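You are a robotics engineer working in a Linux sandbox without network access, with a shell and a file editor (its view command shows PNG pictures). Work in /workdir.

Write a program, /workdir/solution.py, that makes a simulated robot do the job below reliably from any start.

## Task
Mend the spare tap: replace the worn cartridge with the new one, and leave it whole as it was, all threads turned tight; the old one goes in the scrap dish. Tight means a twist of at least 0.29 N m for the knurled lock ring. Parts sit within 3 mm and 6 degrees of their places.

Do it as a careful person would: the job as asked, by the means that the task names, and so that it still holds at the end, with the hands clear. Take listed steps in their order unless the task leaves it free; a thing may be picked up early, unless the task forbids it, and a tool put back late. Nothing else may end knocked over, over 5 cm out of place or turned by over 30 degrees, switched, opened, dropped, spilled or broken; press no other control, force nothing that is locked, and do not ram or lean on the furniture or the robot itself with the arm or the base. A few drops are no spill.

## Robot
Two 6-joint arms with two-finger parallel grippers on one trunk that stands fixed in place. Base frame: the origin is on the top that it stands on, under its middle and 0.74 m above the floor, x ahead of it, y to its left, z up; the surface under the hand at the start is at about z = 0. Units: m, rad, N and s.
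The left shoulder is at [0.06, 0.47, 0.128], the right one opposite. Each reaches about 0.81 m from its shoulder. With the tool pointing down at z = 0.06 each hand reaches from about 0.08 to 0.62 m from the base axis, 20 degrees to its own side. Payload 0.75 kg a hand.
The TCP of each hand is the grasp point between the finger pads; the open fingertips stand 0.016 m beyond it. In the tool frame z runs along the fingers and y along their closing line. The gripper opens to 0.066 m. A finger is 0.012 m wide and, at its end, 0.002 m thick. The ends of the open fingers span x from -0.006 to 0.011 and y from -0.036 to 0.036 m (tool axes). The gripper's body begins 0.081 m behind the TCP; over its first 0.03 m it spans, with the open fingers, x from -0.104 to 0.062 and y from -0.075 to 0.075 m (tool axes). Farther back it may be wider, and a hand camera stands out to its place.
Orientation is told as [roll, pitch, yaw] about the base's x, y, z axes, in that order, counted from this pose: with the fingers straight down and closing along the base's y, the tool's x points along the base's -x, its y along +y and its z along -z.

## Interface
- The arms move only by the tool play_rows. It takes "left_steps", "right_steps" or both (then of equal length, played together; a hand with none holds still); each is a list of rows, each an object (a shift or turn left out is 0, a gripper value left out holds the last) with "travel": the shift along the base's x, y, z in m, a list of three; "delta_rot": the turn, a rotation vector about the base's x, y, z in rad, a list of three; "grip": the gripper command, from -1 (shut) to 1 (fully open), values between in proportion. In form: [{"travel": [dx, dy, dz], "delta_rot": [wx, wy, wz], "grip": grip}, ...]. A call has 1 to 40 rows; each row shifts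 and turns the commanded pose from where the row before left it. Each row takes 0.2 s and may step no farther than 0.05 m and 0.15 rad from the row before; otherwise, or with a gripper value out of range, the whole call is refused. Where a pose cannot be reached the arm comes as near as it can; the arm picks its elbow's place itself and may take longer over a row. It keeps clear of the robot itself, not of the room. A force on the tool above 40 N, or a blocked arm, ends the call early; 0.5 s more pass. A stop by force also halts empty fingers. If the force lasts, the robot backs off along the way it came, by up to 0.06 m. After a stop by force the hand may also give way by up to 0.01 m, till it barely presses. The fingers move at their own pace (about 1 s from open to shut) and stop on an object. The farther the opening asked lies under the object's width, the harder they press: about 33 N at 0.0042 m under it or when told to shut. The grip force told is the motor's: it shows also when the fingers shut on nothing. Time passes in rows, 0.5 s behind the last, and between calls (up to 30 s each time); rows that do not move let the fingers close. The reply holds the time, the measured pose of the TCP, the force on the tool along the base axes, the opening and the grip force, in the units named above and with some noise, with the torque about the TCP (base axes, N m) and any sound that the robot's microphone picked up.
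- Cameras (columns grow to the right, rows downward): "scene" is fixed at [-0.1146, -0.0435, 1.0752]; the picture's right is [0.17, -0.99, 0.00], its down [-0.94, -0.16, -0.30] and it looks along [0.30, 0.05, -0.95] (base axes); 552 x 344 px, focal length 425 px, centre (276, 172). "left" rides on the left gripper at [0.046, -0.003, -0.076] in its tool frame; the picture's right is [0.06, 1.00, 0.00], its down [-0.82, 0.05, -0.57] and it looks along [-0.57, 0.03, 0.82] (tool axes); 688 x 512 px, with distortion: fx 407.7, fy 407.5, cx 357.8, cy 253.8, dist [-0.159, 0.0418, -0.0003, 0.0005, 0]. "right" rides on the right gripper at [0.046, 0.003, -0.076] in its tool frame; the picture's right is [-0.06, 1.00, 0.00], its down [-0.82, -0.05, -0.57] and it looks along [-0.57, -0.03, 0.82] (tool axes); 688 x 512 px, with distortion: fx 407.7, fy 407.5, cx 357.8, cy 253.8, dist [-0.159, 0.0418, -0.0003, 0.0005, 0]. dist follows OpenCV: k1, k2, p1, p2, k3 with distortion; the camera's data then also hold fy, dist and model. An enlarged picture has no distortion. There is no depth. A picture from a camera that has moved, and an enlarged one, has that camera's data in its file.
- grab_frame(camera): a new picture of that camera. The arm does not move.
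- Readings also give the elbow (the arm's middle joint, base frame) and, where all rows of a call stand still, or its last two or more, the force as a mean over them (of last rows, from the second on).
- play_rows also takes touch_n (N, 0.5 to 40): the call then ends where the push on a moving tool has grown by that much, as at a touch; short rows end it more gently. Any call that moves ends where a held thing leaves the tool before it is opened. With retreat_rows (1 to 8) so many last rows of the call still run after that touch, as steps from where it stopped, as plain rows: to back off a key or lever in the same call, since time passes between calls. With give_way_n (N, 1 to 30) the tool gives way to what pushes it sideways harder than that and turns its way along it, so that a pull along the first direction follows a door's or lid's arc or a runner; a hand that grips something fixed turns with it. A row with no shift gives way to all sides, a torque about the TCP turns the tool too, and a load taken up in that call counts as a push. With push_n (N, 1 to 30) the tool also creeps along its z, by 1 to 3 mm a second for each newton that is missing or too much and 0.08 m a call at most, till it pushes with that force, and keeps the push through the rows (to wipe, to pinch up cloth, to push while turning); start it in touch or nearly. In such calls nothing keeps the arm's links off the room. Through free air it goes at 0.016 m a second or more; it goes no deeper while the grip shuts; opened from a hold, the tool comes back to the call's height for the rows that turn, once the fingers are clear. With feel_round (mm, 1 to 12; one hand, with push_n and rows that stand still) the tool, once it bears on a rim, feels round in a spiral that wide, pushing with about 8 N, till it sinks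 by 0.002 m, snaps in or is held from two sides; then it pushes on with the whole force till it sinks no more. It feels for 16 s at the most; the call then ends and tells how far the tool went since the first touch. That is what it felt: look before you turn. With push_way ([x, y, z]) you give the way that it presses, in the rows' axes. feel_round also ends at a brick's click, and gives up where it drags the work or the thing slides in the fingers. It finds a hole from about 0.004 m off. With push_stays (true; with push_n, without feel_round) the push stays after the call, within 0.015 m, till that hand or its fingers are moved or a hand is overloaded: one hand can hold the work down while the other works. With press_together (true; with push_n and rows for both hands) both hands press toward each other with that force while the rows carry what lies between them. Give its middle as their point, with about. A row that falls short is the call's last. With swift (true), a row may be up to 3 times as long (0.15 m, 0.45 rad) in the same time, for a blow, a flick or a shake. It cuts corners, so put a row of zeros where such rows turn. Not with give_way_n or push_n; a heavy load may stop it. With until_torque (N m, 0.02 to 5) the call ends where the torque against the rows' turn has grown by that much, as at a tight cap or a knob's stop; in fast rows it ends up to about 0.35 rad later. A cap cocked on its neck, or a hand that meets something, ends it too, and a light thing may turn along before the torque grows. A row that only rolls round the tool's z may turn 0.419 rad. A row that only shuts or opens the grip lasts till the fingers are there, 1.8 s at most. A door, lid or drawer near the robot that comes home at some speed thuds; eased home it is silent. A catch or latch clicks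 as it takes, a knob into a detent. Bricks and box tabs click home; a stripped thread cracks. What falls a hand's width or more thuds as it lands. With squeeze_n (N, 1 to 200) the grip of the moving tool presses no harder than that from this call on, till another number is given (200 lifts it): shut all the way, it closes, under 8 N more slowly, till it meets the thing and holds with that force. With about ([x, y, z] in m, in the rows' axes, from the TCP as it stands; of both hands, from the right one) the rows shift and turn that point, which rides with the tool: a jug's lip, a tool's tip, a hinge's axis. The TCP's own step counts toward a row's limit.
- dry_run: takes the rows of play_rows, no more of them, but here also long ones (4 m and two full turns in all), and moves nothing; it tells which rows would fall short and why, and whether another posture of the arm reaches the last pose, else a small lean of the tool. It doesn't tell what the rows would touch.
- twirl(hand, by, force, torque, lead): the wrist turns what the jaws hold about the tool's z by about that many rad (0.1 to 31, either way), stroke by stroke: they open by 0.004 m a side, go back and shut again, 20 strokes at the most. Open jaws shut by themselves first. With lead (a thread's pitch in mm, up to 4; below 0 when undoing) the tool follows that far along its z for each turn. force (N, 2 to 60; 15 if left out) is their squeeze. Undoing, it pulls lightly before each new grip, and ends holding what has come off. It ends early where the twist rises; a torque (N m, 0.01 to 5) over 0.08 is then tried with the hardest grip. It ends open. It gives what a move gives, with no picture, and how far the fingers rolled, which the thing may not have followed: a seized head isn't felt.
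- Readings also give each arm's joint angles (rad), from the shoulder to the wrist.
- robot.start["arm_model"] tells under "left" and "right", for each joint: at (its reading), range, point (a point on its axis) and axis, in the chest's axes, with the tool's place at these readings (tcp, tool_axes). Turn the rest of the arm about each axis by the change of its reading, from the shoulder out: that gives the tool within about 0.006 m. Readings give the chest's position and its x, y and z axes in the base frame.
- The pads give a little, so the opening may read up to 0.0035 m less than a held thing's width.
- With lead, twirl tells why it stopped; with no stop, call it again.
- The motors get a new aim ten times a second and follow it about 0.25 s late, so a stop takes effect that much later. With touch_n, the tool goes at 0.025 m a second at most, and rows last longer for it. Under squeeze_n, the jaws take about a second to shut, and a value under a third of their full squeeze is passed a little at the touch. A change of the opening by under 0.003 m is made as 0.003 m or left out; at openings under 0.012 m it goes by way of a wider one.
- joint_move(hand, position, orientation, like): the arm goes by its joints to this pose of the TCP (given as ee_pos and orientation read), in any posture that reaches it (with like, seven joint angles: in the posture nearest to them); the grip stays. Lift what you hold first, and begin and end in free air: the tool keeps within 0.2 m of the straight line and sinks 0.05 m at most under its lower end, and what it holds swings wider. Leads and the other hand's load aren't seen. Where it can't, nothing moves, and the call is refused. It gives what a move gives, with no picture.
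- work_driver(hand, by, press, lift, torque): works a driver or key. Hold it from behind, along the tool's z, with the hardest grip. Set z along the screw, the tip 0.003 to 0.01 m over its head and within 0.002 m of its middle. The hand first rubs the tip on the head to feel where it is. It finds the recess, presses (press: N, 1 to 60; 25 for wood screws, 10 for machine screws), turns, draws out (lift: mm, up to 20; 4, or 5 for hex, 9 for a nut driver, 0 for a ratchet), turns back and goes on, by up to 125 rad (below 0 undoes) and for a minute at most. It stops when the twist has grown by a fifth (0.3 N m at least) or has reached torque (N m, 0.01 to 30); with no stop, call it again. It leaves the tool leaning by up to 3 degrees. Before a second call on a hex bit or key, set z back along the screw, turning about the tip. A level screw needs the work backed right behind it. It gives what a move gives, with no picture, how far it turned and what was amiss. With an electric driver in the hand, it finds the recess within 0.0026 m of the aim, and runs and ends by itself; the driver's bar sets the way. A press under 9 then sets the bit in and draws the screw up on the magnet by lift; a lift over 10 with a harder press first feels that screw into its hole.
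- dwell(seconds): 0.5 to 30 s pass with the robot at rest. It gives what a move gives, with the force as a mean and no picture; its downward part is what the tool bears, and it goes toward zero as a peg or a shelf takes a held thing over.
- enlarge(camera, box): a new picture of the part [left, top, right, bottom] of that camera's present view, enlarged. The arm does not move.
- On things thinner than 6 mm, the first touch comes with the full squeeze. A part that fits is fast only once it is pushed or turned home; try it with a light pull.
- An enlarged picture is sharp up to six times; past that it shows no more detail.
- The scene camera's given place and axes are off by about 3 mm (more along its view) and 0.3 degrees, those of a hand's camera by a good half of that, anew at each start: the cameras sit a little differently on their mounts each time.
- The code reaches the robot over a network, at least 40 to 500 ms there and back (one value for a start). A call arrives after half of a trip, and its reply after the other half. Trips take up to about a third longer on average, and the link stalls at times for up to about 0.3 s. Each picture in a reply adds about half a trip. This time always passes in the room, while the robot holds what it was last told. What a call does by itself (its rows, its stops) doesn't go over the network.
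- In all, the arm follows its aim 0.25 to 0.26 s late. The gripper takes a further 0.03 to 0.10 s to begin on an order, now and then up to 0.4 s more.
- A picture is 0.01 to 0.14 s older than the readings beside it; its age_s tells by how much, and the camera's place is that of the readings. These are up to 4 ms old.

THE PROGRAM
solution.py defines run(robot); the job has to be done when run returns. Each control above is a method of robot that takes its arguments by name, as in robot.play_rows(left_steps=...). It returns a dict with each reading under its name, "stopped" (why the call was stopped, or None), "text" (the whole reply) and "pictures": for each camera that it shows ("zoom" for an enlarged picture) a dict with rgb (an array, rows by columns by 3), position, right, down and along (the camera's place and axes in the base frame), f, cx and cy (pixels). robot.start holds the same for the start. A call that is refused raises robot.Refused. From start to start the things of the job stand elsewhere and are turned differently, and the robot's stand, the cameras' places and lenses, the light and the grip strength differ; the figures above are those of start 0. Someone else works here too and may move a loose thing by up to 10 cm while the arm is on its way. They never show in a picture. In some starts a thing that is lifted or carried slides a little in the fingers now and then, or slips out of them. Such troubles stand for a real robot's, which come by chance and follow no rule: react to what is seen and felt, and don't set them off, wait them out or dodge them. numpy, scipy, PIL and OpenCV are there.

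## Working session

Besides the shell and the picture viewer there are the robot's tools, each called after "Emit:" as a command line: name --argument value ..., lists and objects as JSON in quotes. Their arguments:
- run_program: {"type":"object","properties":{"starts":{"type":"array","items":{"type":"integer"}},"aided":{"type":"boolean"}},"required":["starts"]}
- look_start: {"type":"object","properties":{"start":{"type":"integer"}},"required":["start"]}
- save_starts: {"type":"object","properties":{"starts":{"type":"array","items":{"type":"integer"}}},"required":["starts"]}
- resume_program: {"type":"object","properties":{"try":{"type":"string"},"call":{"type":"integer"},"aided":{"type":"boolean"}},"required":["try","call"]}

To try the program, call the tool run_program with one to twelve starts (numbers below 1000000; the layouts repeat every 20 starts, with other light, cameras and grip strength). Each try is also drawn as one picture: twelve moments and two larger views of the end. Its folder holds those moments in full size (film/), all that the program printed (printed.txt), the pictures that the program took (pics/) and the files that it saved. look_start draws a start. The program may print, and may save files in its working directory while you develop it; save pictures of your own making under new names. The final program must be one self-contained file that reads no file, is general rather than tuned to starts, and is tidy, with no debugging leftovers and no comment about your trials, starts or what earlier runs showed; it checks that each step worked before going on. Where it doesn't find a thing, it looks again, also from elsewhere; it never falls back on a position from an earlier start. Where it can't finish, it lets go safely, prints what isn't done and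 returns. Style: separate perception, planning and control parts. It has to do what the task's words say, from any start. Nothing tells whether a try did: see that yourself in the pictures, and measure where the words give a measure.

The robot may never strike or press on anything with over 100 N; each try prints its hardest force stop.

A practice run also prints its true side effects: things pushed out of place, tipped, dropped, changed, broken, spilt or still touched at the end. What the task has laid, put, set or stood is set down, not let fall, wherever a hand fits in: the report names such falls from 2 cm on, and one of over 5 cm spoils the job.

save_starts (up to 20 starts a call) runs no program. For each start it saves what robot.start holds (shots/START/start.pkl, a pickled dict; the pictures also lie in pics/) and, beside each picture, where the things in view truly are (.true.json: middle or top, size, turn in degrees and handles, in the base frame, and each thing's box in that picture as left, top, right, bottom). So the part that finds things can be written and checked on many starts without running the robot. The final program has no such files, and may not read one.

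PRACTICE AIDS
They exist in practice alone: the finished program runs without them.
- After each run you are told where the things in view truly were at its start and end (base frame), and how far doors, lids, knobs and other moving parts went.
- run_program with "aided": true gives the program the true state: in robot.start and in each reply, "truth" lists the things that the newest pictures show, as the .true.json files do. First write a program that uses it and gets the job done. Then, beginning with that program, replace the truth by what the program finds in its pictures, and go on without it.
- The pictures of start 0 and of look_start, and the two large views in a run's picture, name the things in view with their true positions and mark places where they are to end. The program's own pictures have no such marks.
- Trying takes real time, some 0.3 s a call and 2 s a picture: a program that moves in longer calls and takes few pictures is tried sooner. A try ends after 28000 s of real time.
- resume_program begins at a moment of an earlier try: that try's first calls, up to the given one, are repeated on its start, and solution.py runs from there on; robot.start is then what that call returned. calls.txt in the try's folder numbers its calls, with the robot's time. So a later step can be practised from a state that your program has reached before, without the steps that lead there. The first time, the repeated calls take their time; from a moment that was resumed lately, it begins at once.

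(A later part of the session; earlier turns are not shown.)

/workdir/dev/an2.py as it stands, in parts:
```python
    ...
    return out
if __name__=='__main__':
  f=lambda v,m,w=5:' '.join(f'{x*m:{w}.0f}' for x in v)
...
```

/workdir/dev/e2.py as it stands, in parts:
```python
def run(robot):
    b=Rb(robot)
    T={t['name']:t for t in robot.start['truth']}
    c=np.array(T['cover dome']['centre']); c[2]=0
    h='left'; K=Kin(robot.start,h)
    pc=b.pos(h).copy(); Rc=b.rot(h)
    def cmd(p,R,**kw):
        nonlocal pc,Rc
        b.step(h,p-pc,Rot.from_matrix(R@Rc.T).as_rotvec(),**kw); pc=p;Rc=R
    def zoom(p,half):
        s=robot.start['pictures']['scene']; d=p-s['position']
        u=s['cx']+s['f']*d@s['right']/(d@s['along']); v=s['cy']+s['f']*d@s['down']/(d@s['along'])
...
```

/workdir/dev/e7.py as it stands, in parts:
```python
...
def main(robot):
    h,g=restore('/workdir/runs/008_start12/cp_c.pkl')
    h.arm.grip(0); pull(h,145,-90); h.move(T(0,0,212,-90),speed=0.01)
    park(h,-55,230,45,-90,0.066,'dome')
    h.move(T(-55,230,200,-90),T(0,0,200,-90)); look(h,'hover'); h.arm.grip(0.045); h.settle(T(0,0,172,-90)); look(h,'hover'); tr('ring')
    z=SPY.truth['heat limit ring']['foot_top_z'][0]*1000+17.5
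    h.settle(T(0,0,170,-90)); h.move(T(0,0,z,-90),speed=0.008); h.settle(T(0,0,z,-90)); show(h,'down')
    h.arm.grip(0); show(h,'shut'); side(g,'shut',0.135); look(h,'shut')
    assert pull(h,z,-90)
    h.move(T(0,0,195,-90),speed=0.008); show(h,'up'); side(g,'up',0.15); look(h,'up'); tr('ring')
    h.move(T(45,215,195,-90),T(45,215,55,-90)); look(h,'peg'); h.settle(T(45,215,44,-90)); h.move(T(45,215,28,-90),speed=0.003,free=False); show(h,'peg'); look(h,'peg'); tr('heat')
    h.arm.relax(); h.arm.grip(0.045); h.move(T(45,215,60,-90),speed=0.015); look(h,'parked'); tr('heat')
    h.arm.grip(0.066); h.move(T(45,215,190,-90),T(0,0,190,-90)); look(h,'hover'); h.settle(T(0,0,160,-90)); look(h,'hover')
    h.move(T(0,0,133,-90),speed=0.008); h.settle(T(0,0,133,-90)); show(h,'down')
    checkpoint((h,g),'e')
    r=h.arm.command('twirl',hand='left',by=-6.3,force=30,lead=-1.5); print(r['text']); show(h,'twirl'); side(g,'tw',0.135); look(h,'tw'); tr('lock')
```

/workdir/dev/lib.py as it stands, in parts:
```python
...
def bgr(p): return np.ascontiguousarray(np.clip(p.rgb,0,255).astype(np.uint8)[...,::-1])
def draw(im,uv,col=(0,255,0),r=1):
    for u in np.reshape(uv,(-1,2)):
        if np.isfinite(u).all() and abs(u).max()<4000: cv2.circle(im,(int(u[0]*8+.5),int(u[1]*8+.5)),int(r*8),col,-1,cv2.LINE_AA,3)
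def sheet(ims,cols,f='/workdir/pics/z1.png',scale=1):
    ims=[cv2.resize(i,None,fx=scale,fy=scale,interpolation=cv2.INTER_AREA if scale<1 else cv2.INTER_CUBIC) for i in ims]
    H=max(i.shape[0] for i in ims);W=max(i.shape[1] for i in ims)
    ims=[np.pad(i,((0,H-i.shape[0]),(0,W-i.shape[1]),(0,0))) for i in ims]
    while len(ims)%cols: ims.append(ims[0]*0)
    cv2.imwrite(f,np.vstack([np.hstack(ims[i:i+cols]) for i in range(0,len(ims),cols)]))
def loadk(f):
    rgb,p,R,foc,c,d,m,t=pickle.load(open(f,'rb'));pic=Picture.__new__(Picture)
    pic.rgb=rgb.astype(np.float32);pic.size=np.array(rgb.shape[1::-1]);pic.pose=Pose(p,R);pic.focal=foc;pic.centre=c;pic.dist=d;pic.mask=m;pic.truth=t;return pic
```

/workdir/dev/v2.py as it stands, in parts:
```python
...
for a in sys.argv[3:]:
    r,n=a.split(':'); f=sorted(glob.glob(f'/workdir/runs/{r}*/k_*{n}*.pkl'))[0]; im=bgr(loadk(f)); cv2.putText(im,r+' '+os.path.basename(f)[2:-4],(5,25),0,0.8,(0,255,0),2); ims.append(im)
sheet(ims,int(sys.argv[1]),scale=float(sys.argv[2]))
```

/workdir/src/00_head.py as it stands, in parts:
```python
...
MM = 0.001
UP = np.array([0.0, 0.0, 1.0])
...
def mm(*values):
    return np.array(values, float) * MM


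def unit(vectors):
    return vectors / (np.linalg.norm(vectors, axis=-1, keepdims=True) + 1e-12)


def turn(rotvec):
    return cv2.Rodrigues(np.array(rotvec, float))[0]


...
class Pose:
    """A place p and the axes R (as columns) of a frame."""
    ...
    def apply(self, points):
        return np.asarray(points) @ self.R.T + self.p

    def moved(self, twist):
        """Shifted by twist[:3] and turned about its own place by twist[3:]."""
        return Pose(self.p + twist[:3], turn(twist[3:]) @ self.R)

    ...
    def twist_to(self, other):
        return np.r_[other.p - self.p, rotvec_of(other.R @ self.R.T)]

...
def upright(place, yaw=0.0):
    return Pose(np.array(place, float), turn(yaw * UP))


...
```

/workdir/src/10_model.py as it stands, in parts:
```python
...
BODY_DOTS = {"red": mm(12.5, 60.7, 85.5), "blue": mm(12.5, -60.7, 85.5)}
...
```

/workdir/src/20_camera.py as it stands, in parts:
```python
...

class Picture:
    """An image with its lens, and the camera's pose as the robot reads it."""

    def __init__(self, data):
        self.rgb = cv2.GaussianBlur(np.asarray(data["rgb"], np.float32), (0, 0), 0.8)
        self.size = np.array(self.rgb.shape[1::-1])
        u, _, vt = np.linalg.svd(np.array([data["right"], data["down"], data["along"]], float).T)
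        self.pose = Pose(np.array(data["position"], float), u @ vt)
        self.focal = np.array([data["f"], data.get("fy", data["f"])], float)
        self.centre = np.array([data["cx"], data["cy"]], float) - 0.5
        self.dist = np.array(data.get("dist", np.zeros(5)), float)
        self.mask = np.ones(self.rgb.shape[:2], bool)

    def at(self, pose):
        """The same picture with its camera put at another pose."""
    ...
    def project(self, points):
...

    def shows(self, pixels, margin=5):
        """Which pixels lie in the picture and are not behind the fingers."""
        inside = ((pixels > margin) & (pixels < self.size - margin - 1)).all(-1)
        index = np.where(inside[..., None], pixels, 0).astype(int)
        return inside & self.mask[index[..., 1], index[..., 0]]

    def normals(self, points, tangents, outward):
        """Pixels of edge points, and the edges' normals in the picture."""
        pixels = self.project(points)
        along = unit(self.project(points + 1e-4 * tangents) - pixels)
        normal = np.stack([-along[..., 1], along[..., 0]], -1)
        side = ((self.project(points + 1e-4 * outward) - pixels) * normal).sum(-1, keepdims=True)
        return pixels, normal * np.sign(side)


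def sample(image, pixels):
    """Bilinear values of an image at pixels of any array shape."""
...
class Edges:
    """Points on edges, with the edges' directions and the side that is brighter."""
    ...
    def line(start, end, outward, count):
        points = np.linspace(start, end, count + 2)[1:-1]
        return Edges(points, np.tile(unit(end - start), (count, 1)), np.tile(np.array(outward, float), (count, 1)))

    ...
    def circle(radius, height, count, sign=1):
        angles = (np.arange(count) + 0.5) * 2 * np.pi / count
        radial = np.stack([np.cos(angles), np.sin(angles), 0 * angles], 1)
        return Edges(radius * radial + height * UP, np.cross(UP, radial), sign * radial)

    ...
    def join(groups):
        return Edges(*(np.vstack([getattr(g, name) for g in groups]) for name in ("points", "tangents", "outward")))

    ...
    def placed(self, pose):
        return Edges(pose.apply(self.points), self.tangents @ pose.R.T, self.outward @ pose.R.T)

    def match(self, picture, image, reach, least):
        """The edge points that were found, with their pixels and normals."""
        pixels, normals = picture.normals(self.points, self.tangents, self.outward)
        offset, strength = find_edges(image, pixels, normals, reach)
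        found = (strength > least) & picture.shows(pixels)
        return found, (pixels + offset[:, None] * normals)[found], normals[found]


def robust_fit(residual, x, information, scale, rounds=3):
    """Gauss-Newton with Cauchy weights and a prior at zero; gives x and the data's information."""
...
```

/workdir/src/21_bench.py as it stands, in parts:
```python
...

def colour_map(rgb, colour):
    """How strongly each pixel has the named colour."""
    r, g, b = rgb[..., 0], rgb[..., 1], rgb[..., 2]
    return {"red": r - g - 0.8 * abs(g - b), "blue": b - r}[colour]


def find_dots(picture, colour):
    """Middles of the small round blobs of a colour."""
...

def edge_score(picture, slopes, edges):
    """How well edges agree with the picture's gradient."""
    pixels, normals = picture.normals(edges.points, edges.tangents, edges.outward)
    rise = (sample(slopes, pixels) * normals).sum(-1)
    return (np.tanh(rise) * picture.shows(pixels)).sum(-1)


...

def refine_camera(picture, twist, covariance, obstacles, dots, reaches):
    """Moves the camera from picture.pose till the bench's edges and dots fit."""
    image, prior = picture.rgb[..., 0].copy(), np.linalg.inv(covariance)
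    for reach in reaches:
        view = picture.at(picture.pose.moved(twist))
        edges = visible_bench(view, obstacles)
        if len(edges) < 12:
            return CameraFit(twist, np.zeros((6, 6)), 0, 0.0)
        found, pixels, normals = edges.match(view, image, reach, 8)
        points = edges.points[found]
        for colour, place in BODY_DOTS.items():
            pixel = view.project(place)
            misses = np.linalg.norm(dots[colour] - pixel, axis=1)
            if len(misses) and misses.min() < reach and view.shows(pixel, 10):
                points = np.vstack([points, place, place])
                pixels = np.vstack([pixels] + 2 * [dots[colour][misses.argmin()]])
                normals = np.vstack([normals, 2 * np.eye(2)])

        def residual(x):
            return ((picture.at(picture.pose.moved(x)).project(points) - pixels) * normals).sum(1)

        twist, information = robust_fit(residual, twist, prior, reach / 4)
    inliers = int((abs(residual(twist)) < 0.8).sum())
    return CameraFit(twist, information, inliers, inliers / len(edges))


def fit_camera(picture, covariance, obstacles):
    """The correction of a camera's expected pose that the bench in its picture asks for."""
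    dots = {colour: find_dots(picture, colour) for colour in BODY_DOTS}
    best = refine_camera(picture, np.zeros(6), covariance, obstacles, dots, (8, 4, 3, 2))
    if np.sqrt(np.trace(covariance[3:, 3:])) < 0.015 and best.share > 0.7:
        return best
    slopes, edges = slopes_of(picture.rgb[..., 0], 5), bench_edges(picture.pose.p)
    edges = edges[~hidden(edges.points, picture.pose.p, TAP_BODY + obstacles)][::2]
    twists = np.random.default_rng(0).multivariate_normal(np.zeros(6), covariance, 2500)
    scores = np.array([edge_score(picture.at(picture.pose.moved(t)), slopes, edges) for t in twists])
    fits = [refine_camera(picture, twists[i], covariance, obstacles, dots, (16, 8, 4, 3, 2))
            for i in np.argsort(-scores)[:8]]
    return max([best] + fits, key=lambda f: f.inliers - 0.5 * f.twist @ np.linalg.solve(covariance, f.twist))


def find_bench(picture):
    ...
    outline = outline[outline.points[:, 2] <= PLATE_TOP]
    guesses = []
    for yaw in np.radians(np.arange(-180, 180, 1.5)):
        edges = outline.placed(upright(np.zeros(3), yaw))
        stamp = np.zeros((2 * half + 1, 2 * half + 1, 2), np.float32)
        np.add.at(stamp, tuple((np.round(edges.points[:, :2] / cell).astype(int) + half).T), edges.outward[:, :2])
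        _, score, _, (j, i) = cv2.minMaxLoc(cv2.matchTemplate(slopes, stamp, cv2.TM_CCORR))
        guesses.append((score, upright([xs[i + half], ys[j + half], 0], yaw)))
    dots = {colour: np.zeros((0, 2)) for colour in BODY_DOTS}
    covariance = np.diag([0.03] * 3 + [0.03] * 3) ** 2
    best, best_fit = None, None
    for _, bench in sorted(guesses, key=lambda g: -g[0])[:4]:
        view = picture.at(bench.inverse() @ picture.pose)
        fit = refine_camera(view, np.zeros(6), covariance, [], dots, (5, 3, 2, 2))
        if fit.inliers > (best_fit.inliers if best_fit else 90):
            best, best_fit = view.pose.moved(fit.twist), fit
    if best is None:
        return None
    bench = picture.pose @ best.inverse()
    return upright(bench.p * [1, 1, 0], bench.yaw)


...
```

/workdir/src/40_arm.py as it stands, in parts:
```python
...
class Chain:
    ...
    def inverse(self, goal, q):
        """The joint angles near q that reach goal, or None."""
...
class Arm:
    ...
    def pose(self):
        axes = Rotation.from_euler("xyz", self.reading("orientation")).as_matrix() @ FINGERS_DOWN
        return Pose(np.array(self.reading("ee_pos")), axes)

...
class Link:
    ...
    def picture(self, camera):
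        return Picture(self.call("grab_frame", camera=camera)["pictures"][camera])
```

View /workdir/pics/z1.png

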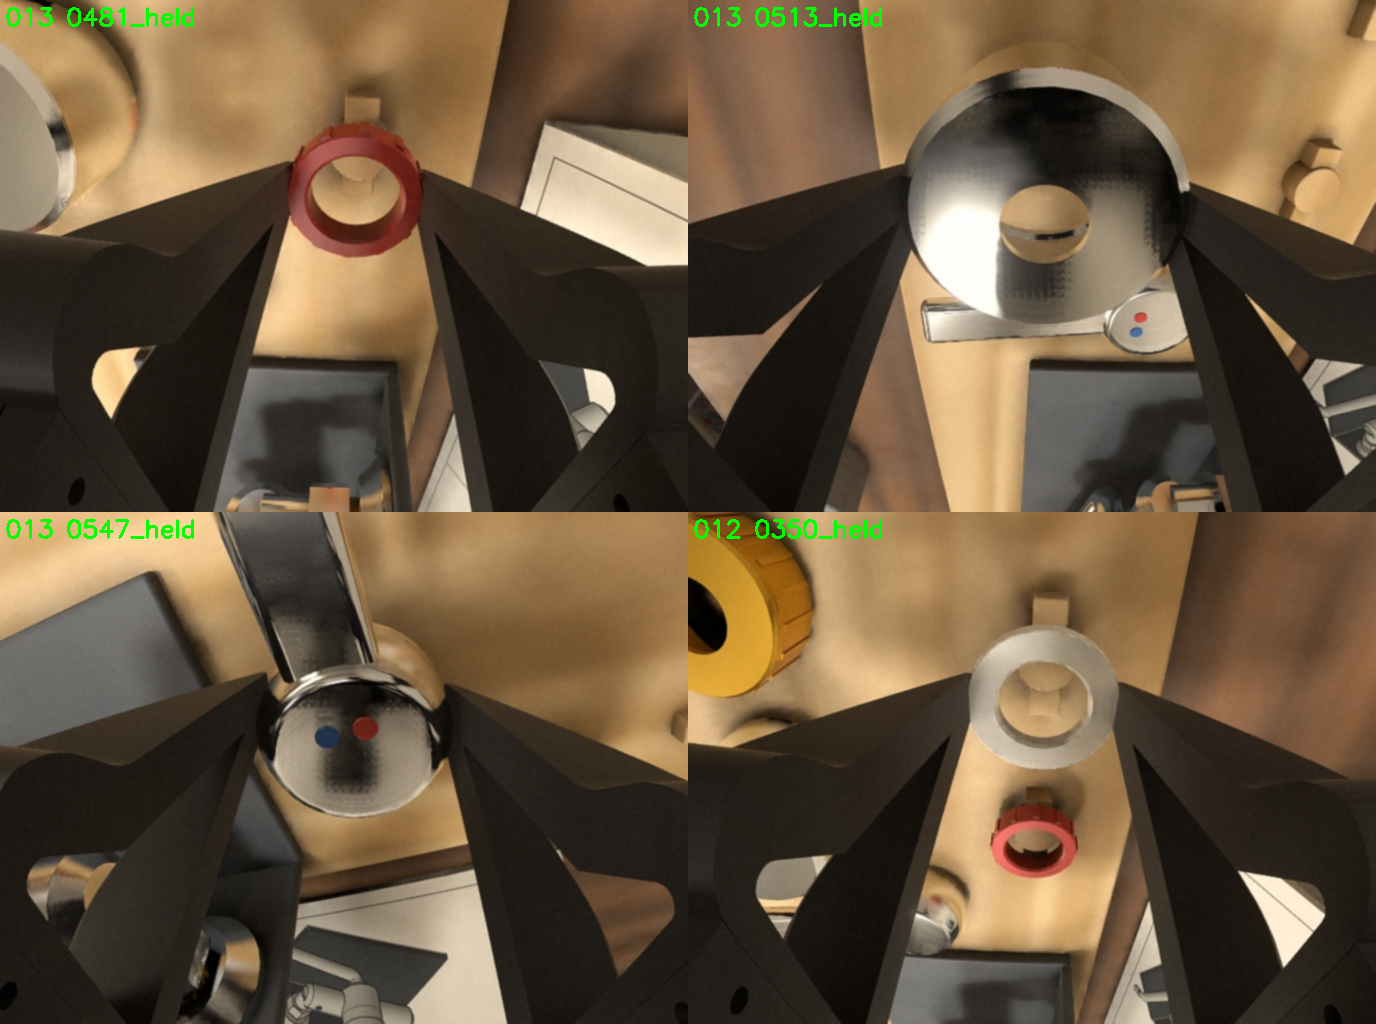

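```bash
cd /workdir/dev; cat > prof.py <<'E'
from lib import *
def rect(f,z0,z1,c=(0,0)):
    p=loadk(f); e=p.pose.p; d=unit(np.array([c[0]*MM-e[0],c[1]*MM-e[1],0])); r=np.cross(d,UP)
    S=8; us=np.arange(-40*S,40*S)/S; zs=np.arange(z1*S,z0*S,-1)/S
    P=(us[None,:,None]*r+zs[:,None,None]*UP+[c[0],c[1],0])*MM
    im=np.ascontiguousarray(sample(p.rgb,p.project(P)).astype(np.uint8)[...,::-1])
    for z in range(z0,z1,5):
        y=(z1-z)*S; cv2.line(im,(0,y),(25,y),(0,255,0),1); cv2.putText(im,str(z),(26,y+4),0,0.4,(0,255,0),1)
        for u in range(-35,40,5): cv2.circle(im,((u+40)*S,y),1,(255,0,255),-1)
    return im
g=lambda r,n: sorted(glob.glob(f'/workdir/runs/{r}*/k_*{n}*.pkl'))[0]
sheet([rect(g('007','0010_s'),125,190),rect(g('013','0490_s'),100,165),rect(g('011','0256_s'),100,165),rect(g('013','0555_s'),125,190)],2)
E
python prof.py
```

```text
(no output)
```

View /workdir/pics/z1.png

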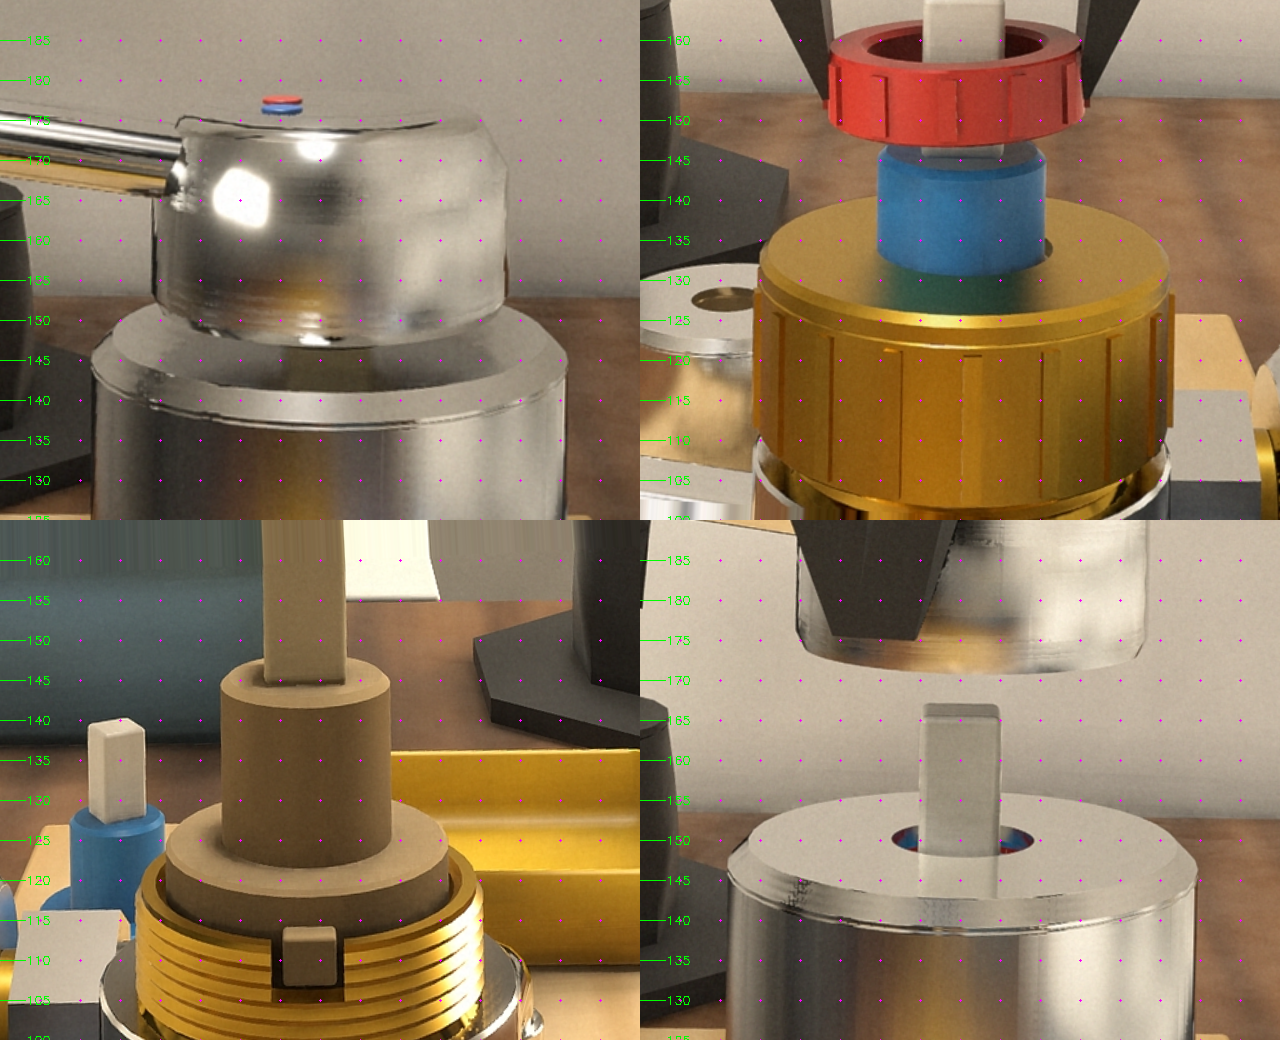

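```bash
cd /workdir/dev; cat > top.py <<'E'
from lib import *
g=lambda r,n: sorted(glob.glob(f'/workdir/runs/{r}*/k_*{n}*.pkl'))[0]
def rect(f,c,z,slope=0,S=5,xs=(-95,30),ys=(-35,35)):
    p=loadk(f); X,Y=np.meshgrid(np.arange(xs[0]*S,xs[1]*S)/S,np.arange(ys[1]*S,ys[0]*S,-1)/S)
    P=np.dstack([X+c[0],Y+c[1],z+slope*np.maximum(-X-20,0)])*MM
    im=np.ascontiguousarray(sample(p.rgb,p.project(P)).astype(np.uint8)[...,::-1])
    for x in range(xs[0]+5,xs[1],10):
        for y in range(-30,31,10): cv2.circle(im,((x-xs[0])*S,(ys[1]-y)*S),1,(255,0,255),-1)
    print(f,p.pose.p*1000)
    return im
sheet([rect(g('007','0008_h'),(0,0),176.5,0.1),rect(g('007','0012_'),(0,0),176.5,0.1),rect(g('013','0501_'),(-10,160),33.5,0.1),rect(g('013','0535_'),(-10,160),33.5,0.1),rect(g('011','0252_'),(-10,160),33.5,0.1),rect(g('008','0047_'),(-10,160),33.5,0.1)],2)
E
python top.py
```

```text
/workdir/runs/007_start12/k_0008_h.pkl [ -0.46 172.17 317.2 ]
/workdir/runs/007_start12/k_0012_hover.pkl [-51.33  11.91 289.74]
/workdir/runs/013_start12/k_0501_dome.pkl [-59.43 279.08 165.86]
/workdir/runs/013_start12/k_0535_handle.pkl [-58.74 174.87 152.07]
/workdir/runs/011_start12/k_0252_over.pkl [ 19.99 269.48 265.22]
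/workdir/runs/008_start12/k_0047_parked.pkl [-53.52 175.04 143.14]
```

View /workdir/pics/z1.png

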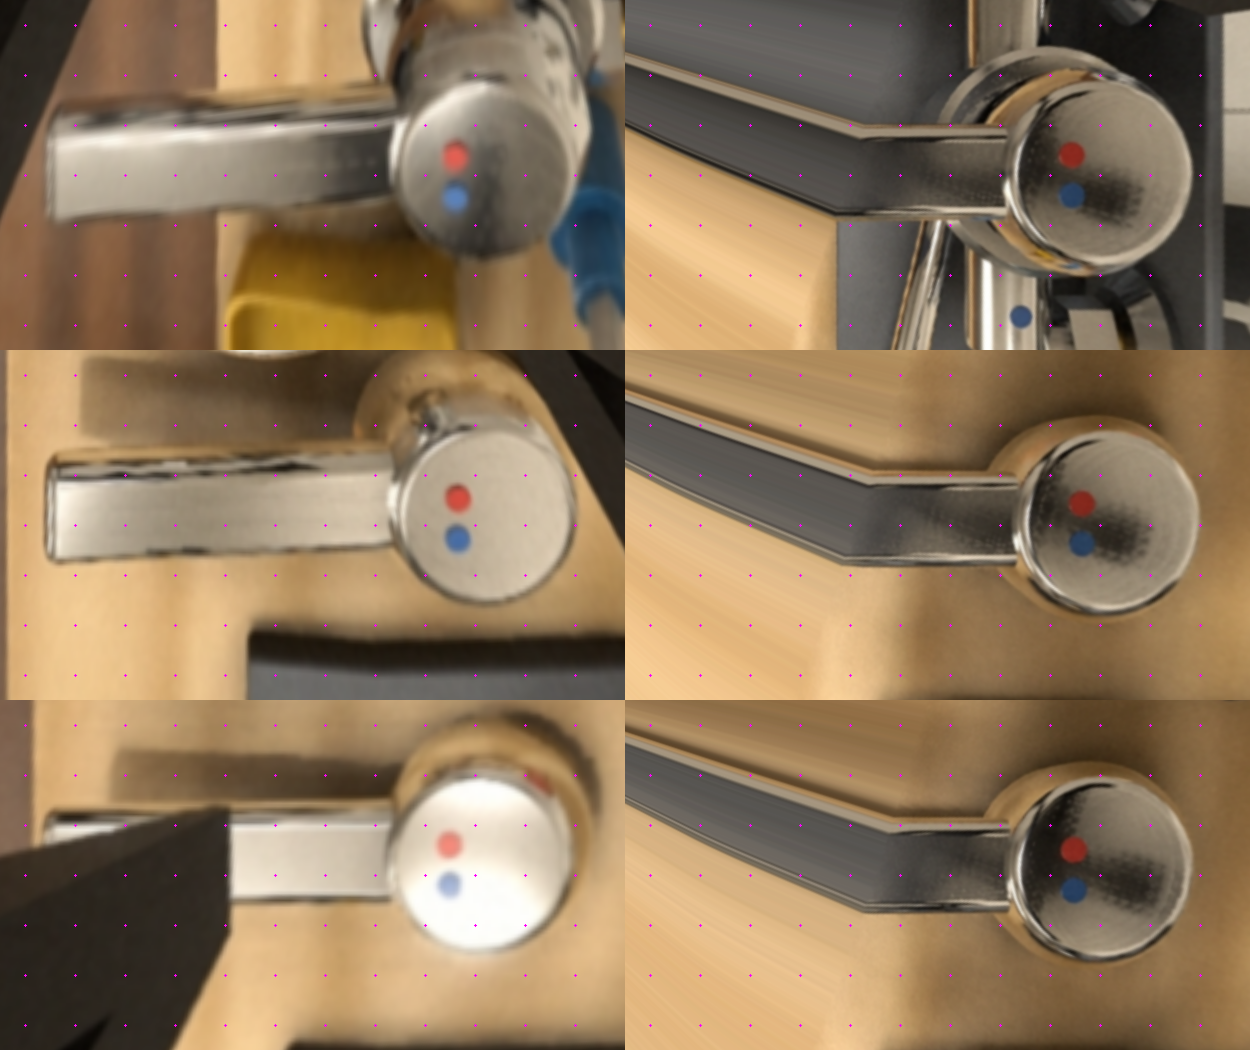

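```bash
cd /workdir; cat > src/22_shape.py <<'E'
class Shape:
    """A part's look in its own frame: z is its axis, the origin lies at its foot.

    solids are cylinders (radius, bottom, top) that hide what lies behind them,
    rims are circles (radius, height) and lines pairs of points that show as
    edges, dots are coloured spots, and paint is a colour with points that have it.
    """

    def __init__(self, solids=(), rims=(), lines=(), dots=None, paint=None):
        self.solids, self.dots, self.paint = np.reshape(solids, (-1, 3)), dots or {}, paint
        groups = [Edges.circle(radius, height, int(radius * 2400) + 12) for radius, height in rims]
        groups += [Edges.line(start, end, np.cross(end - start, (0.1, 0.2, 1)), int(np.linalg.norm(end - start) * 400))
                   for start, end in lines]
        self.edges = Edges.join(groups)

    def hides(self, points, eye):
        """Which points lie in or behind the solids as seen from eye."""
        way, blocked = eye - points + 1e-9, np.zeros(len(points), bool)
        closest = -(points[:, :2] * way[:, :2]).sum(1) / (way[:, :2] ** 2).sum(1)
        for radius, bottom, top in self.solids + [-0.3 * MM, 0.3 * MM, -0.3 * MM]:
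            enter, leave = np.sort(([bottom, top] - points[:, 2:]) / way[:, 2:], axis=1).clip(0, 1).T
            nearest = points[:, :2] + np.clip(closest, enter, leave)[:, None] * way[:, :2]
            blocked |= (leave > enter) & (np.linalg.norm(nearest, axis=1) < radius)
        return blocked

    def seen(self, picture, pose, others):
        """The edges that show when the part stands at pose among other (shape, pose) pairs."""
        points = pose.apply(self.edges.points)
        keep = picture.shows(picture.project(points))
        for shape, place in [(self, pose)] + others:
            back = place.inverse()
            keep &= ~shape.hides(back.apply(points), back.apply(picture.pose.p))
        return self.edges[keep]

    def has_colour(self, picture, places, axes):
        """The share of the paint's points that have its colour, for each of many poses."""
        if self.paint is None:
            return np.ones(len(places))
        colour, points = self.paint
        pixels = picture.project(points @ axes.transpose(0, 2, 1) + places[:, None])
        shown = picture.shows(pixels)
        return ((sample(picture.colour(colour), pixels) > 1) & shown).sum(1) / np.maximum(shown.sum(1), 1)


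@dataclass
class Sighting:
    """Where a part was seen, and how much of what should show of it was found."""
    pose: Pose
    share: float
    inliers: int


def refine_shape(picture, shape, pose, freedoms, others, reaches=(6, 3, 2, 2)):
    """Moves a shape by its freedoms (twists, each one standard deviation long) till it fits."""
    x = np.zeros(len(freedoms))
    for reach in reaches:
        place = pose.moved(x @ freedoms)
        edges = shape.seen(picture, place, others)
        if len(edges) < 15:
            return Sighting(pose, 0.0, 0)
        found, pixels, normals = edges.placed(place).match(picture, picture.rgb, reach, 10)
        points, expected = edges.points[found], len(edges)
        for colour, spot in shape.dots.items():
            pixel = picture.project(place.apply(spot))
            misses = np.linalg.norm(picture.dots(colour) - pixel, axis=1)
            expected += 2 * DOT_WEIGHT
            if len(misses) and misses.min() < 2 * reach:
                points = np.vstack([points] + 2 * DOT_WEIGHT * [spot])
                pixels = np.vstack([pixels] + 2 * DOT_WEIGHT * [picture.dots(colour)[misses.argmin()]])
                normals = np.vstack([normals] + DOT_WEIGHT * [np.eye(2)])

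        def residual(step):
            return ((picture.project(pose.moved(step @ freedoms).apply(points)) - pixels) * normals).sum(1)

        x, _ = robust_fit(residual, x, np.eye(len(x)), reach / 3)
    place, inliers = pose.moved(x @ freedoms), int((abs(residual(x)) < 1.0).sum())
    coloured = shape.has_colour(picture, place.p[None], place.R[None])[0] > 0.3
    return Sighting(place, coloured * inliers / expected, coloured * inliers)


def score_poses(picture, shape, places, axes, blur):
    """How well the shape's edges follow those of the picture, for each of many like poses."""
    middle = Pose(places.mean(0), axes[len(axes) // 2]).inverse()
    edges = shape.edges[~shape.hides(shape.edges.points, middle.apply(picture.pose.p))][::2]
    axes = axes.transpose(0, 2, 1)
    points = edges.points @ axes + places[:, None]
    pixels = picture.project(points)
    along = unit(picture.project(points + 1e-4 * edges.tangents @ axes) - pixels)
    doubled = np.stack([along[..., 1] ** 2 - along[..., 0] ** 2, -2 * along[..., 0] * along[..., 1]], -1)
    shown = picture.shows(pixels)
    scores = ((sample(picture.grain(blur), pixels) * doubled).sum(-1) * shown).sum(1)
    scores /= np.maximum(shown.sum(1), 0.6 * len(edges))
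    for colour, spot in shape.dots.items():
        misses = np.linalg.norm(picture.project(spot @ axes + places)[:, None] - picture.dots(colour), axis=2)
        scores += 0.3 * np.exp(-0.5 * (misses.min(1, initial=1e3) / (3 * blur)) ** 2)
    return scores


def find_shape(picture, shape, guesses, freedoms, others, step):
    """The best fit of a shape from groups (places, axes) of guesses that lie about step apart."""
    ranked = []
    for places, axes in guesses:
        likely = picture.shows(picture.project(places), -60, masked=False)
        likely[likely] = shape.has_colour(picture, places[likely], axes[likely]) > 0.25
        if likely.any():
            places, axes = places[likely], axes[likely]
            blur = 0.5 * step * picture.focal[0] / np.linalg.norm(places.mean(0) - picture.pose.p)
            scores = score_poses(picture, shape, places, axes, int(np.clip(round(blur), 1, 8)))
            ranked += [(scores[i], Pose(places[i], axes[i])) for i in np.argsort(-scores)[:4]]
    ranked.sort(key=lambda entry: -entry[0])
    fits = [refine_shape(picture, shape, pose, freedoms, others, (10, 6, 3, 2, 2)) for _, pose in ranked[:8]]
    return max(fits, key=lambda fit: fit.share * min(fit.inliers, 50), default=Sighting(None, 0.0, 0))


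E
python - <<'E'
s=open('/workdir/src/20_camera.py').read()
s=s.replace('''        self.mask = np.ones(self.rgb.shape[:2], bool)
''','''        self.mask = np.ones(self.rgb.shape[:2], bool)
        self.kept = {}
''')
s=s.replace('''    def shows(self, pixels, margin=5):
        """Which pixels lie in the picture and are not behind the fingers."""
        inside = ((pixels > margin) & (pixels < self.size - margin - 1)).all(-1)
''','''    def shows(self, pixels, margin=5, masked=True):
        """Which pixels lie in the picture and are not behind the fingers."""
        inside = ((pixels > margin) & (pixels < self.size - margin - 1)).all(-1)
        if not masked:
            return inside
''')
s=s.replace('''        return pixels, normal * np.sign(side)

''','''        return pixels, normal * np.where(side < 0, -1, 1)

    @remembered
    def colour(self, name):
        """How strongly each pixel has the named colour; from 1 on it clearly has it."""
        r, g, b = self.rgb.transpose(2, 0, 1)
        if name == "yellow":
            return (np.minimum(r, 1.25 * g) - b) / (r + 10) / 0.55
        return {"red": r - g - 0.8 * abs(g - b), "blue": b - r}[name] / 25

    @remembered
    def dots(self, colour):
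        """Middles of the small round blobs of a colour."""
        strength = self.colour(colour)
        count, labels, stats, _ = cv2.connectedComponentsWithStats((strength > 1).astype(np.uint8))
        dots = []
        for label in range(1, count):
            x, y, w, h, area = stats[label]
            if not (15 <= area <= 1500 and area > 0.6 * w * h and max(w, h) < 2.2 * min(w, h)):
                continue
            window = slice(max(y - 3, 0), y + h + 3), slice(max(x - 3, 0), x + w + 3)
            blob = labels[window] == label
            level = strength[window] / np.percentile(strength[window][blob], 80)
            weight = np.clip((level - 0.35) / 0.3, 0, 1) * cv2.dilate(blob.astype(np.uint8), np.ones((5, 5)))
            moments = cv2.moments(weight.astype(np.float32))
            dots.append([window[1].start + moments["m10"] / moments["m00"],
                         window[0].start + moments["m01"] / moments["m00"]])
        return np.array(dots).reshape(-1, 2)

    @remembered
    def grain(self, blur):
        """The direction of the nearby edges as the cosine and sine of twice their normal's angle."""
        dy, dx = np.gradient(self.rgb, axis=(0, 1))
        xx, yy, xy = (dx * dx).sum(2), (dy * dy).sum(2), (dx * dy).sum(2)
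        grain = np.dstack([xx - yy, 2 * xy]) / (xx + yy + 60)[..., None]
        return cv2.GaussianBlur(grain, (0, 0), blur) * max(1.0, blur / 2)

''')
s=s.replace('''class Picture:
''','''def remembered(method):
    """Works a picture's map out only once."""
    def lookup(self, argument):
        key = method.__name__, argument
        if key not in self.kept:
            self.kept[key] = method(self, argument)
        return self.kept[key]
    return lookup


class Picture:
''')
open('/workdir/src/20_camera.py','w').write(s)
s=open('/workdir/src/21_bench.py').read()
a=s.index('def colour_map'); b=s.index('def edge_score')
s=s[:a]+s[b:]
s=s.replace("obstacles, dots, ","obstacles, ").replace("dots[colour]","picture.dots(colour)").replace("    dots = {colour: find_dots(picture, colour) for colour in BODY_DOTS}\n","").replace("    dots = {colour: np.zeros((0, 2)) for colour in BODY_DOTS}\n","").replace("[], dots, ","[], ")
open('/workdir/src/21_bench.py','w').write(s)
s=open('/workdir/dev/lib.py').read()
s=s.replace("pic.truth=t;","pic.truth=t;pic.kept={};")
open('/workdir/dev/lib.py','w').write(s)
E
cat > src/23_parts.py <<'E'
def ring_of(radius, height, count=8):
    return Edges.circle(radius * MM, height * MM, count).points


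def square(half, height, gap=0.0):
    """The four sides of a level square, each short of the corners by gap."""
    sides = [mm((half, gap - half, height), (half, half - gap, height))]
    return [sides[0] @ turn(quarter * np.pi / 2 * UP).T for quarter in range(4)]


def cartridge_shape(paint):
    return Shape(mm((17.3, 0, 35), (10.5, 35, 55), (5, 55, 75)), mm((17.1, 35), (10.3, 55), (17.3, 0), (10.5, 35)),
                 square(4.8, 75) + [mm((x, y, 55), (x, y, 75)) for x in (-4.8, 4.8) for y in (-4.8, 4.8)], paint=paint)


DOT_WEIGHT = 6
HANDLE_SHAPE = Shape(mm((22, 0, 17), (18.5, 17, 24)), mm((18, 24)),
                     [mm((-22, y, 21.5), (-86, y, 31.5)) for y in (-8.3, 8.3)] + [mm((-88, -8, 31), (-88, 8, 31))],
                     dots={"red": mm(-5.9, 4, 24.7), "blue": mm(-5.9, -4, 24.7)})
DOME_SHAPE = Shape(mm((28.5, 0, 37.3), (26, 37.3, 40)), mm((26, 40), (8.7, 40), (28.5, 37.3)))
LIMIT_SHAPE = Shape(mm((15.3, 0, 9)), mm((15, 9), (11.3, 9), (15.3, 0)), paint=("red", ring_of(13.2, 9)))
LOCK_SHAPE = Shape(mm((24.6, 0, 20), (23.4, 20, 21)), mm((23.6, 21), (11.7, 21), (24.6, 0)))
WASHER_SHAPE = Shape(mm((18, 0, 5)), mm((17.8, 5), (11.3, 5), (18, 0)))
WORN_SHAPE = cartridge_shape(None)
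NEW_SHAPE = cartridge_shape(("blue", ring_of(14, 35)))
SLEEVE_SHAPE = Shape(mm((21, 109, 121), (26, 60, 109)), mm((20.6, 121), (18.3, 121), (26, 109)))
DISH_SHAPE = Shape(lines=square(47.5, 25, 10) + square(44.5, 25, 10), paint=("yellow", ring_of(30, 4)))


E
cat > dev/ts.py <<'E'
from lib import *
SH={'tap handle':HANDLE_SHAPE,'cover dome':DOME_SHAPE,'heat limit ring':LIMIT_SHAPE,'knurled lock ring':LOCK_SHAPE,'thrust ring':WASHER_SHAPE,'worn cartridge':WORN_SHAPE,'new cartridge':NEW_SHAPE,'scrap dish':DISH_SHAPE}
def tpose(t,org=np.array([0.223,0.03,0])):
    c=np.array(t['centre'])-org; yaw=np.radians(t['yaw']+90); h=t['size'][2]
    if t['name']=='tap handle': return upright([c[0]+0.033*np.cos(yaw),c[1]+0.033*np.sin(yaw),c[2]-0.0158],yaw)
    return upright([c[0],c[1],c[2]-h/2],yaw)
def g(r,n): return sorted(glob.glob(f'/workdir/runs/{r}*/k_*{n}*.pkl'))[0]
def crop(im,uv,w=330):
    c=(uv.min(0)+uv.max(0))/2; r=(uv.max(0)-uv.min(0)).max()*0.6+5; s=w/(2*r)
    return np.array([[s,0,w/2-c[0]*s],[0,s,w/2-c[1]*s]])
def vis(pic,shape,pose,others,txt,w=330):
    e=shape.seen(pic,pose,others).placed(pose); uv=pic.project(e.points); M=crop(None,pic.project(pose.apply(shape.edges.points)),w)
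    im=cv2.warpAffine(bgr(pic),M,(w,w),flags=cv2.INTER_CUBIC)
    f,px,n=e.match(pic,pic.rgb,2,10); ok=np.zeros(len(e),bool); ok[np.where(f)[0][abs(((px-uv[f])*n).sum(1))<1]]=True
    draw(im,uv[ok]@M[:,:2].T+M[:,2],(0,255,0),1); draw(im,uv[~ok]@M[:,:2].T+M[:,2],(0,0,255),1.2)
    cv2.putText(im,txt,(3,14),0,0.45,(255,255,255),3); cv2.putText(im,txt,(3,14),0,0.45,(0,0,0),1); return im
CASES={'tap handle':'007:0008 007:0012 013:0501 013:0535 013:0539 008:0047 013:0547 013:0553 007:0035 013:0566 014:0578 011:0252',
'cover dome':'008:0049 008:0054 008:0076 009:0078 013:0501 013:0506 013:0513 013:0520 013:0533 014:0555 011:0252 009:0069',
'heat limit ring':'009:0080 009:0086 009:0104 009:0106 009:0116 013:0469 013:0474 013:0481 013:0488 013:0498 011:0249 012:0337',
'knurled lock ring':'009:0119 009:0124 010:0130 010:0206 010:0210 011:0212 011:0218 012:0369 012:0372 012:0376 012:0383 013:0467',
'thrust ring':'011:0220 011:0226 011:0235 011:0240 011:0242 011:0249 012:0337 012:0342 012:0350 012:0352 012:0357 012:0366',
'worn cartridge':'011:0258 011:0263 011:0270 011:0280 011:0285 011:0290 011:0220 009:0124',
'new cartridge':'011:0292 011:0297 012:0305 012:0308 012:0313 012:0331 012:0366 009:0124',
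'scrap dish':'011:0285 011:0290 011:0292 009:0124 011:0252 012:0366'}
if __name__=='__main__':
    ims=[]
    for name in SH:
        if not any(a in name for a in sys.argv[1:]): continue
        for c in CASES[name].split():
            pic=loadk(g(*c.split(':'))); sh=SH[name]; t=tpose(pic.truth[name])
            others=[(SH[k],tpose(v)) for k,v in pic.truth.items() if k in ('worn cartridge','new cartridge','thrust ring') and k!=name and (k!='thrust ring' or '0220' in c or '0366' in c)]
            fr=np.diag([0.003,0.003,0.002,0.01,0.01,0.05])
            s=refine_shape(pic,sh,t,fr,others,(12,8,4,2,2)); d=t.twist_to(s.pose)
            print(name,c,'share %.2f'%s.share,s.inliers,d[:3]*1000,np.degrees(d[3:]))
            ims.append(vis(pic,sh,s.pose,others,f'{c} {s.share:.2f}'))
    sheet(ims,4 if len(ims)<=12 else 6,scale=1 if len(ims)<=12 else 0.8)
E
cd dev; python ts.py handle dome
```

```text
tap handle 007:0008 share 0.90 113 [ 1.97 -0.38 -0.41] [ 0.26 -0.03 -0.57]
tap handle 007:0012 share 0.51 52 [ 1.27 -0.01 -1.01] [ 0.18 -0.58  0.31]
tap handle 013:0501 share 0.72 89 [ 2.21  0.85 -1.16] [ 0.95  0.74 -0.4 ]
tap handle 013:0535 share 0.83 84 [ 2.14  0.91 -0.58] [0.31 0.27 1.45]
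tap handle 013:0539 share 0.66 65 [ 2.5   0.88 -1.34] [0.45 0.16 1.37]
tap handle 008:0047 share 0.64 62 [ 1.04  2.57 -1.18] [0.25 0.04 1.87]
tap handle 013:0547 share 0.62 57 [ 1.89  1.46 -0.15] [1.18 0.59 1.34]
tap handle 013:0553 share 0.72 62 [ 1.26 -1.04  0.67] [ 0.01  0.7  -1.7 ]
tap handle 007:0035 share 0.60 56 [ 1.26 -0.56 -0.49] [-0.41 -0.48 -0.12]
tap handle 013:0566 share 0.67 64 [ 1.82 -0.66  2.08] [ 0.11 -0.24  0.32]
tap handle 014:0578 share 0.65 58 [1.88 0.01 0.24] [-0.15 -0.27  0.88]
tap handle 011:0252 share 0.56 56 [ 0.07  1.25 -4.49] [ 0.52 -0.03 -1.52]
cover dome 008:0049 share 0.95 171 [0.02 3.   4.19] [-0.3  -0.04 -0.  ]
cover dome 008:0054 share 0.85 153 [0.05 2.86 3.43] [-0.23  0.03  0.  ]
cover dome 008:0076 share 0.91 128 [0.33 2.35 3.41] [-0.1   0.19 -0.  ]
cover dome 009:0078 share 0.44 81 [ 0.1   2.02 -0.54] [ 0.52 -0.3  -0.05]
cover dome 013:0501 share 0.45 83 [1.43 1.93 1.03] [ 0.33 -0.44  0.01]
cover dome 013:0506 share 0.41 76 [1.66 1.97 1.28] [ 0.53 -0.47 -0.05]
cover dome 013:0513 share 0.51 71 [2.22 1.09 0.45] [0.29 0.36 0.03]
cover dome 013:0520 share 0.59 83 [2.35 1.52 2.04] [-0.13 -0.16 -0.03]
cover dome 013:0533 share 0.95 170 [2.34 1.53 4.21] [-0.25  0.4   0.02]
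cover dome 014:0555 share 0.81 104 [2.37 1.55 2.84] [-0.01  0.19 -0.03]
cover dome 011:0252 share 0.95 171 [1.42 4.33 5.99] [-0.31  0.63  0.01]
cover dome 009:0069 share 0.51 73 [ 0.65  0.47 -0.69] [-0.03  0.04 -0.  ]
```

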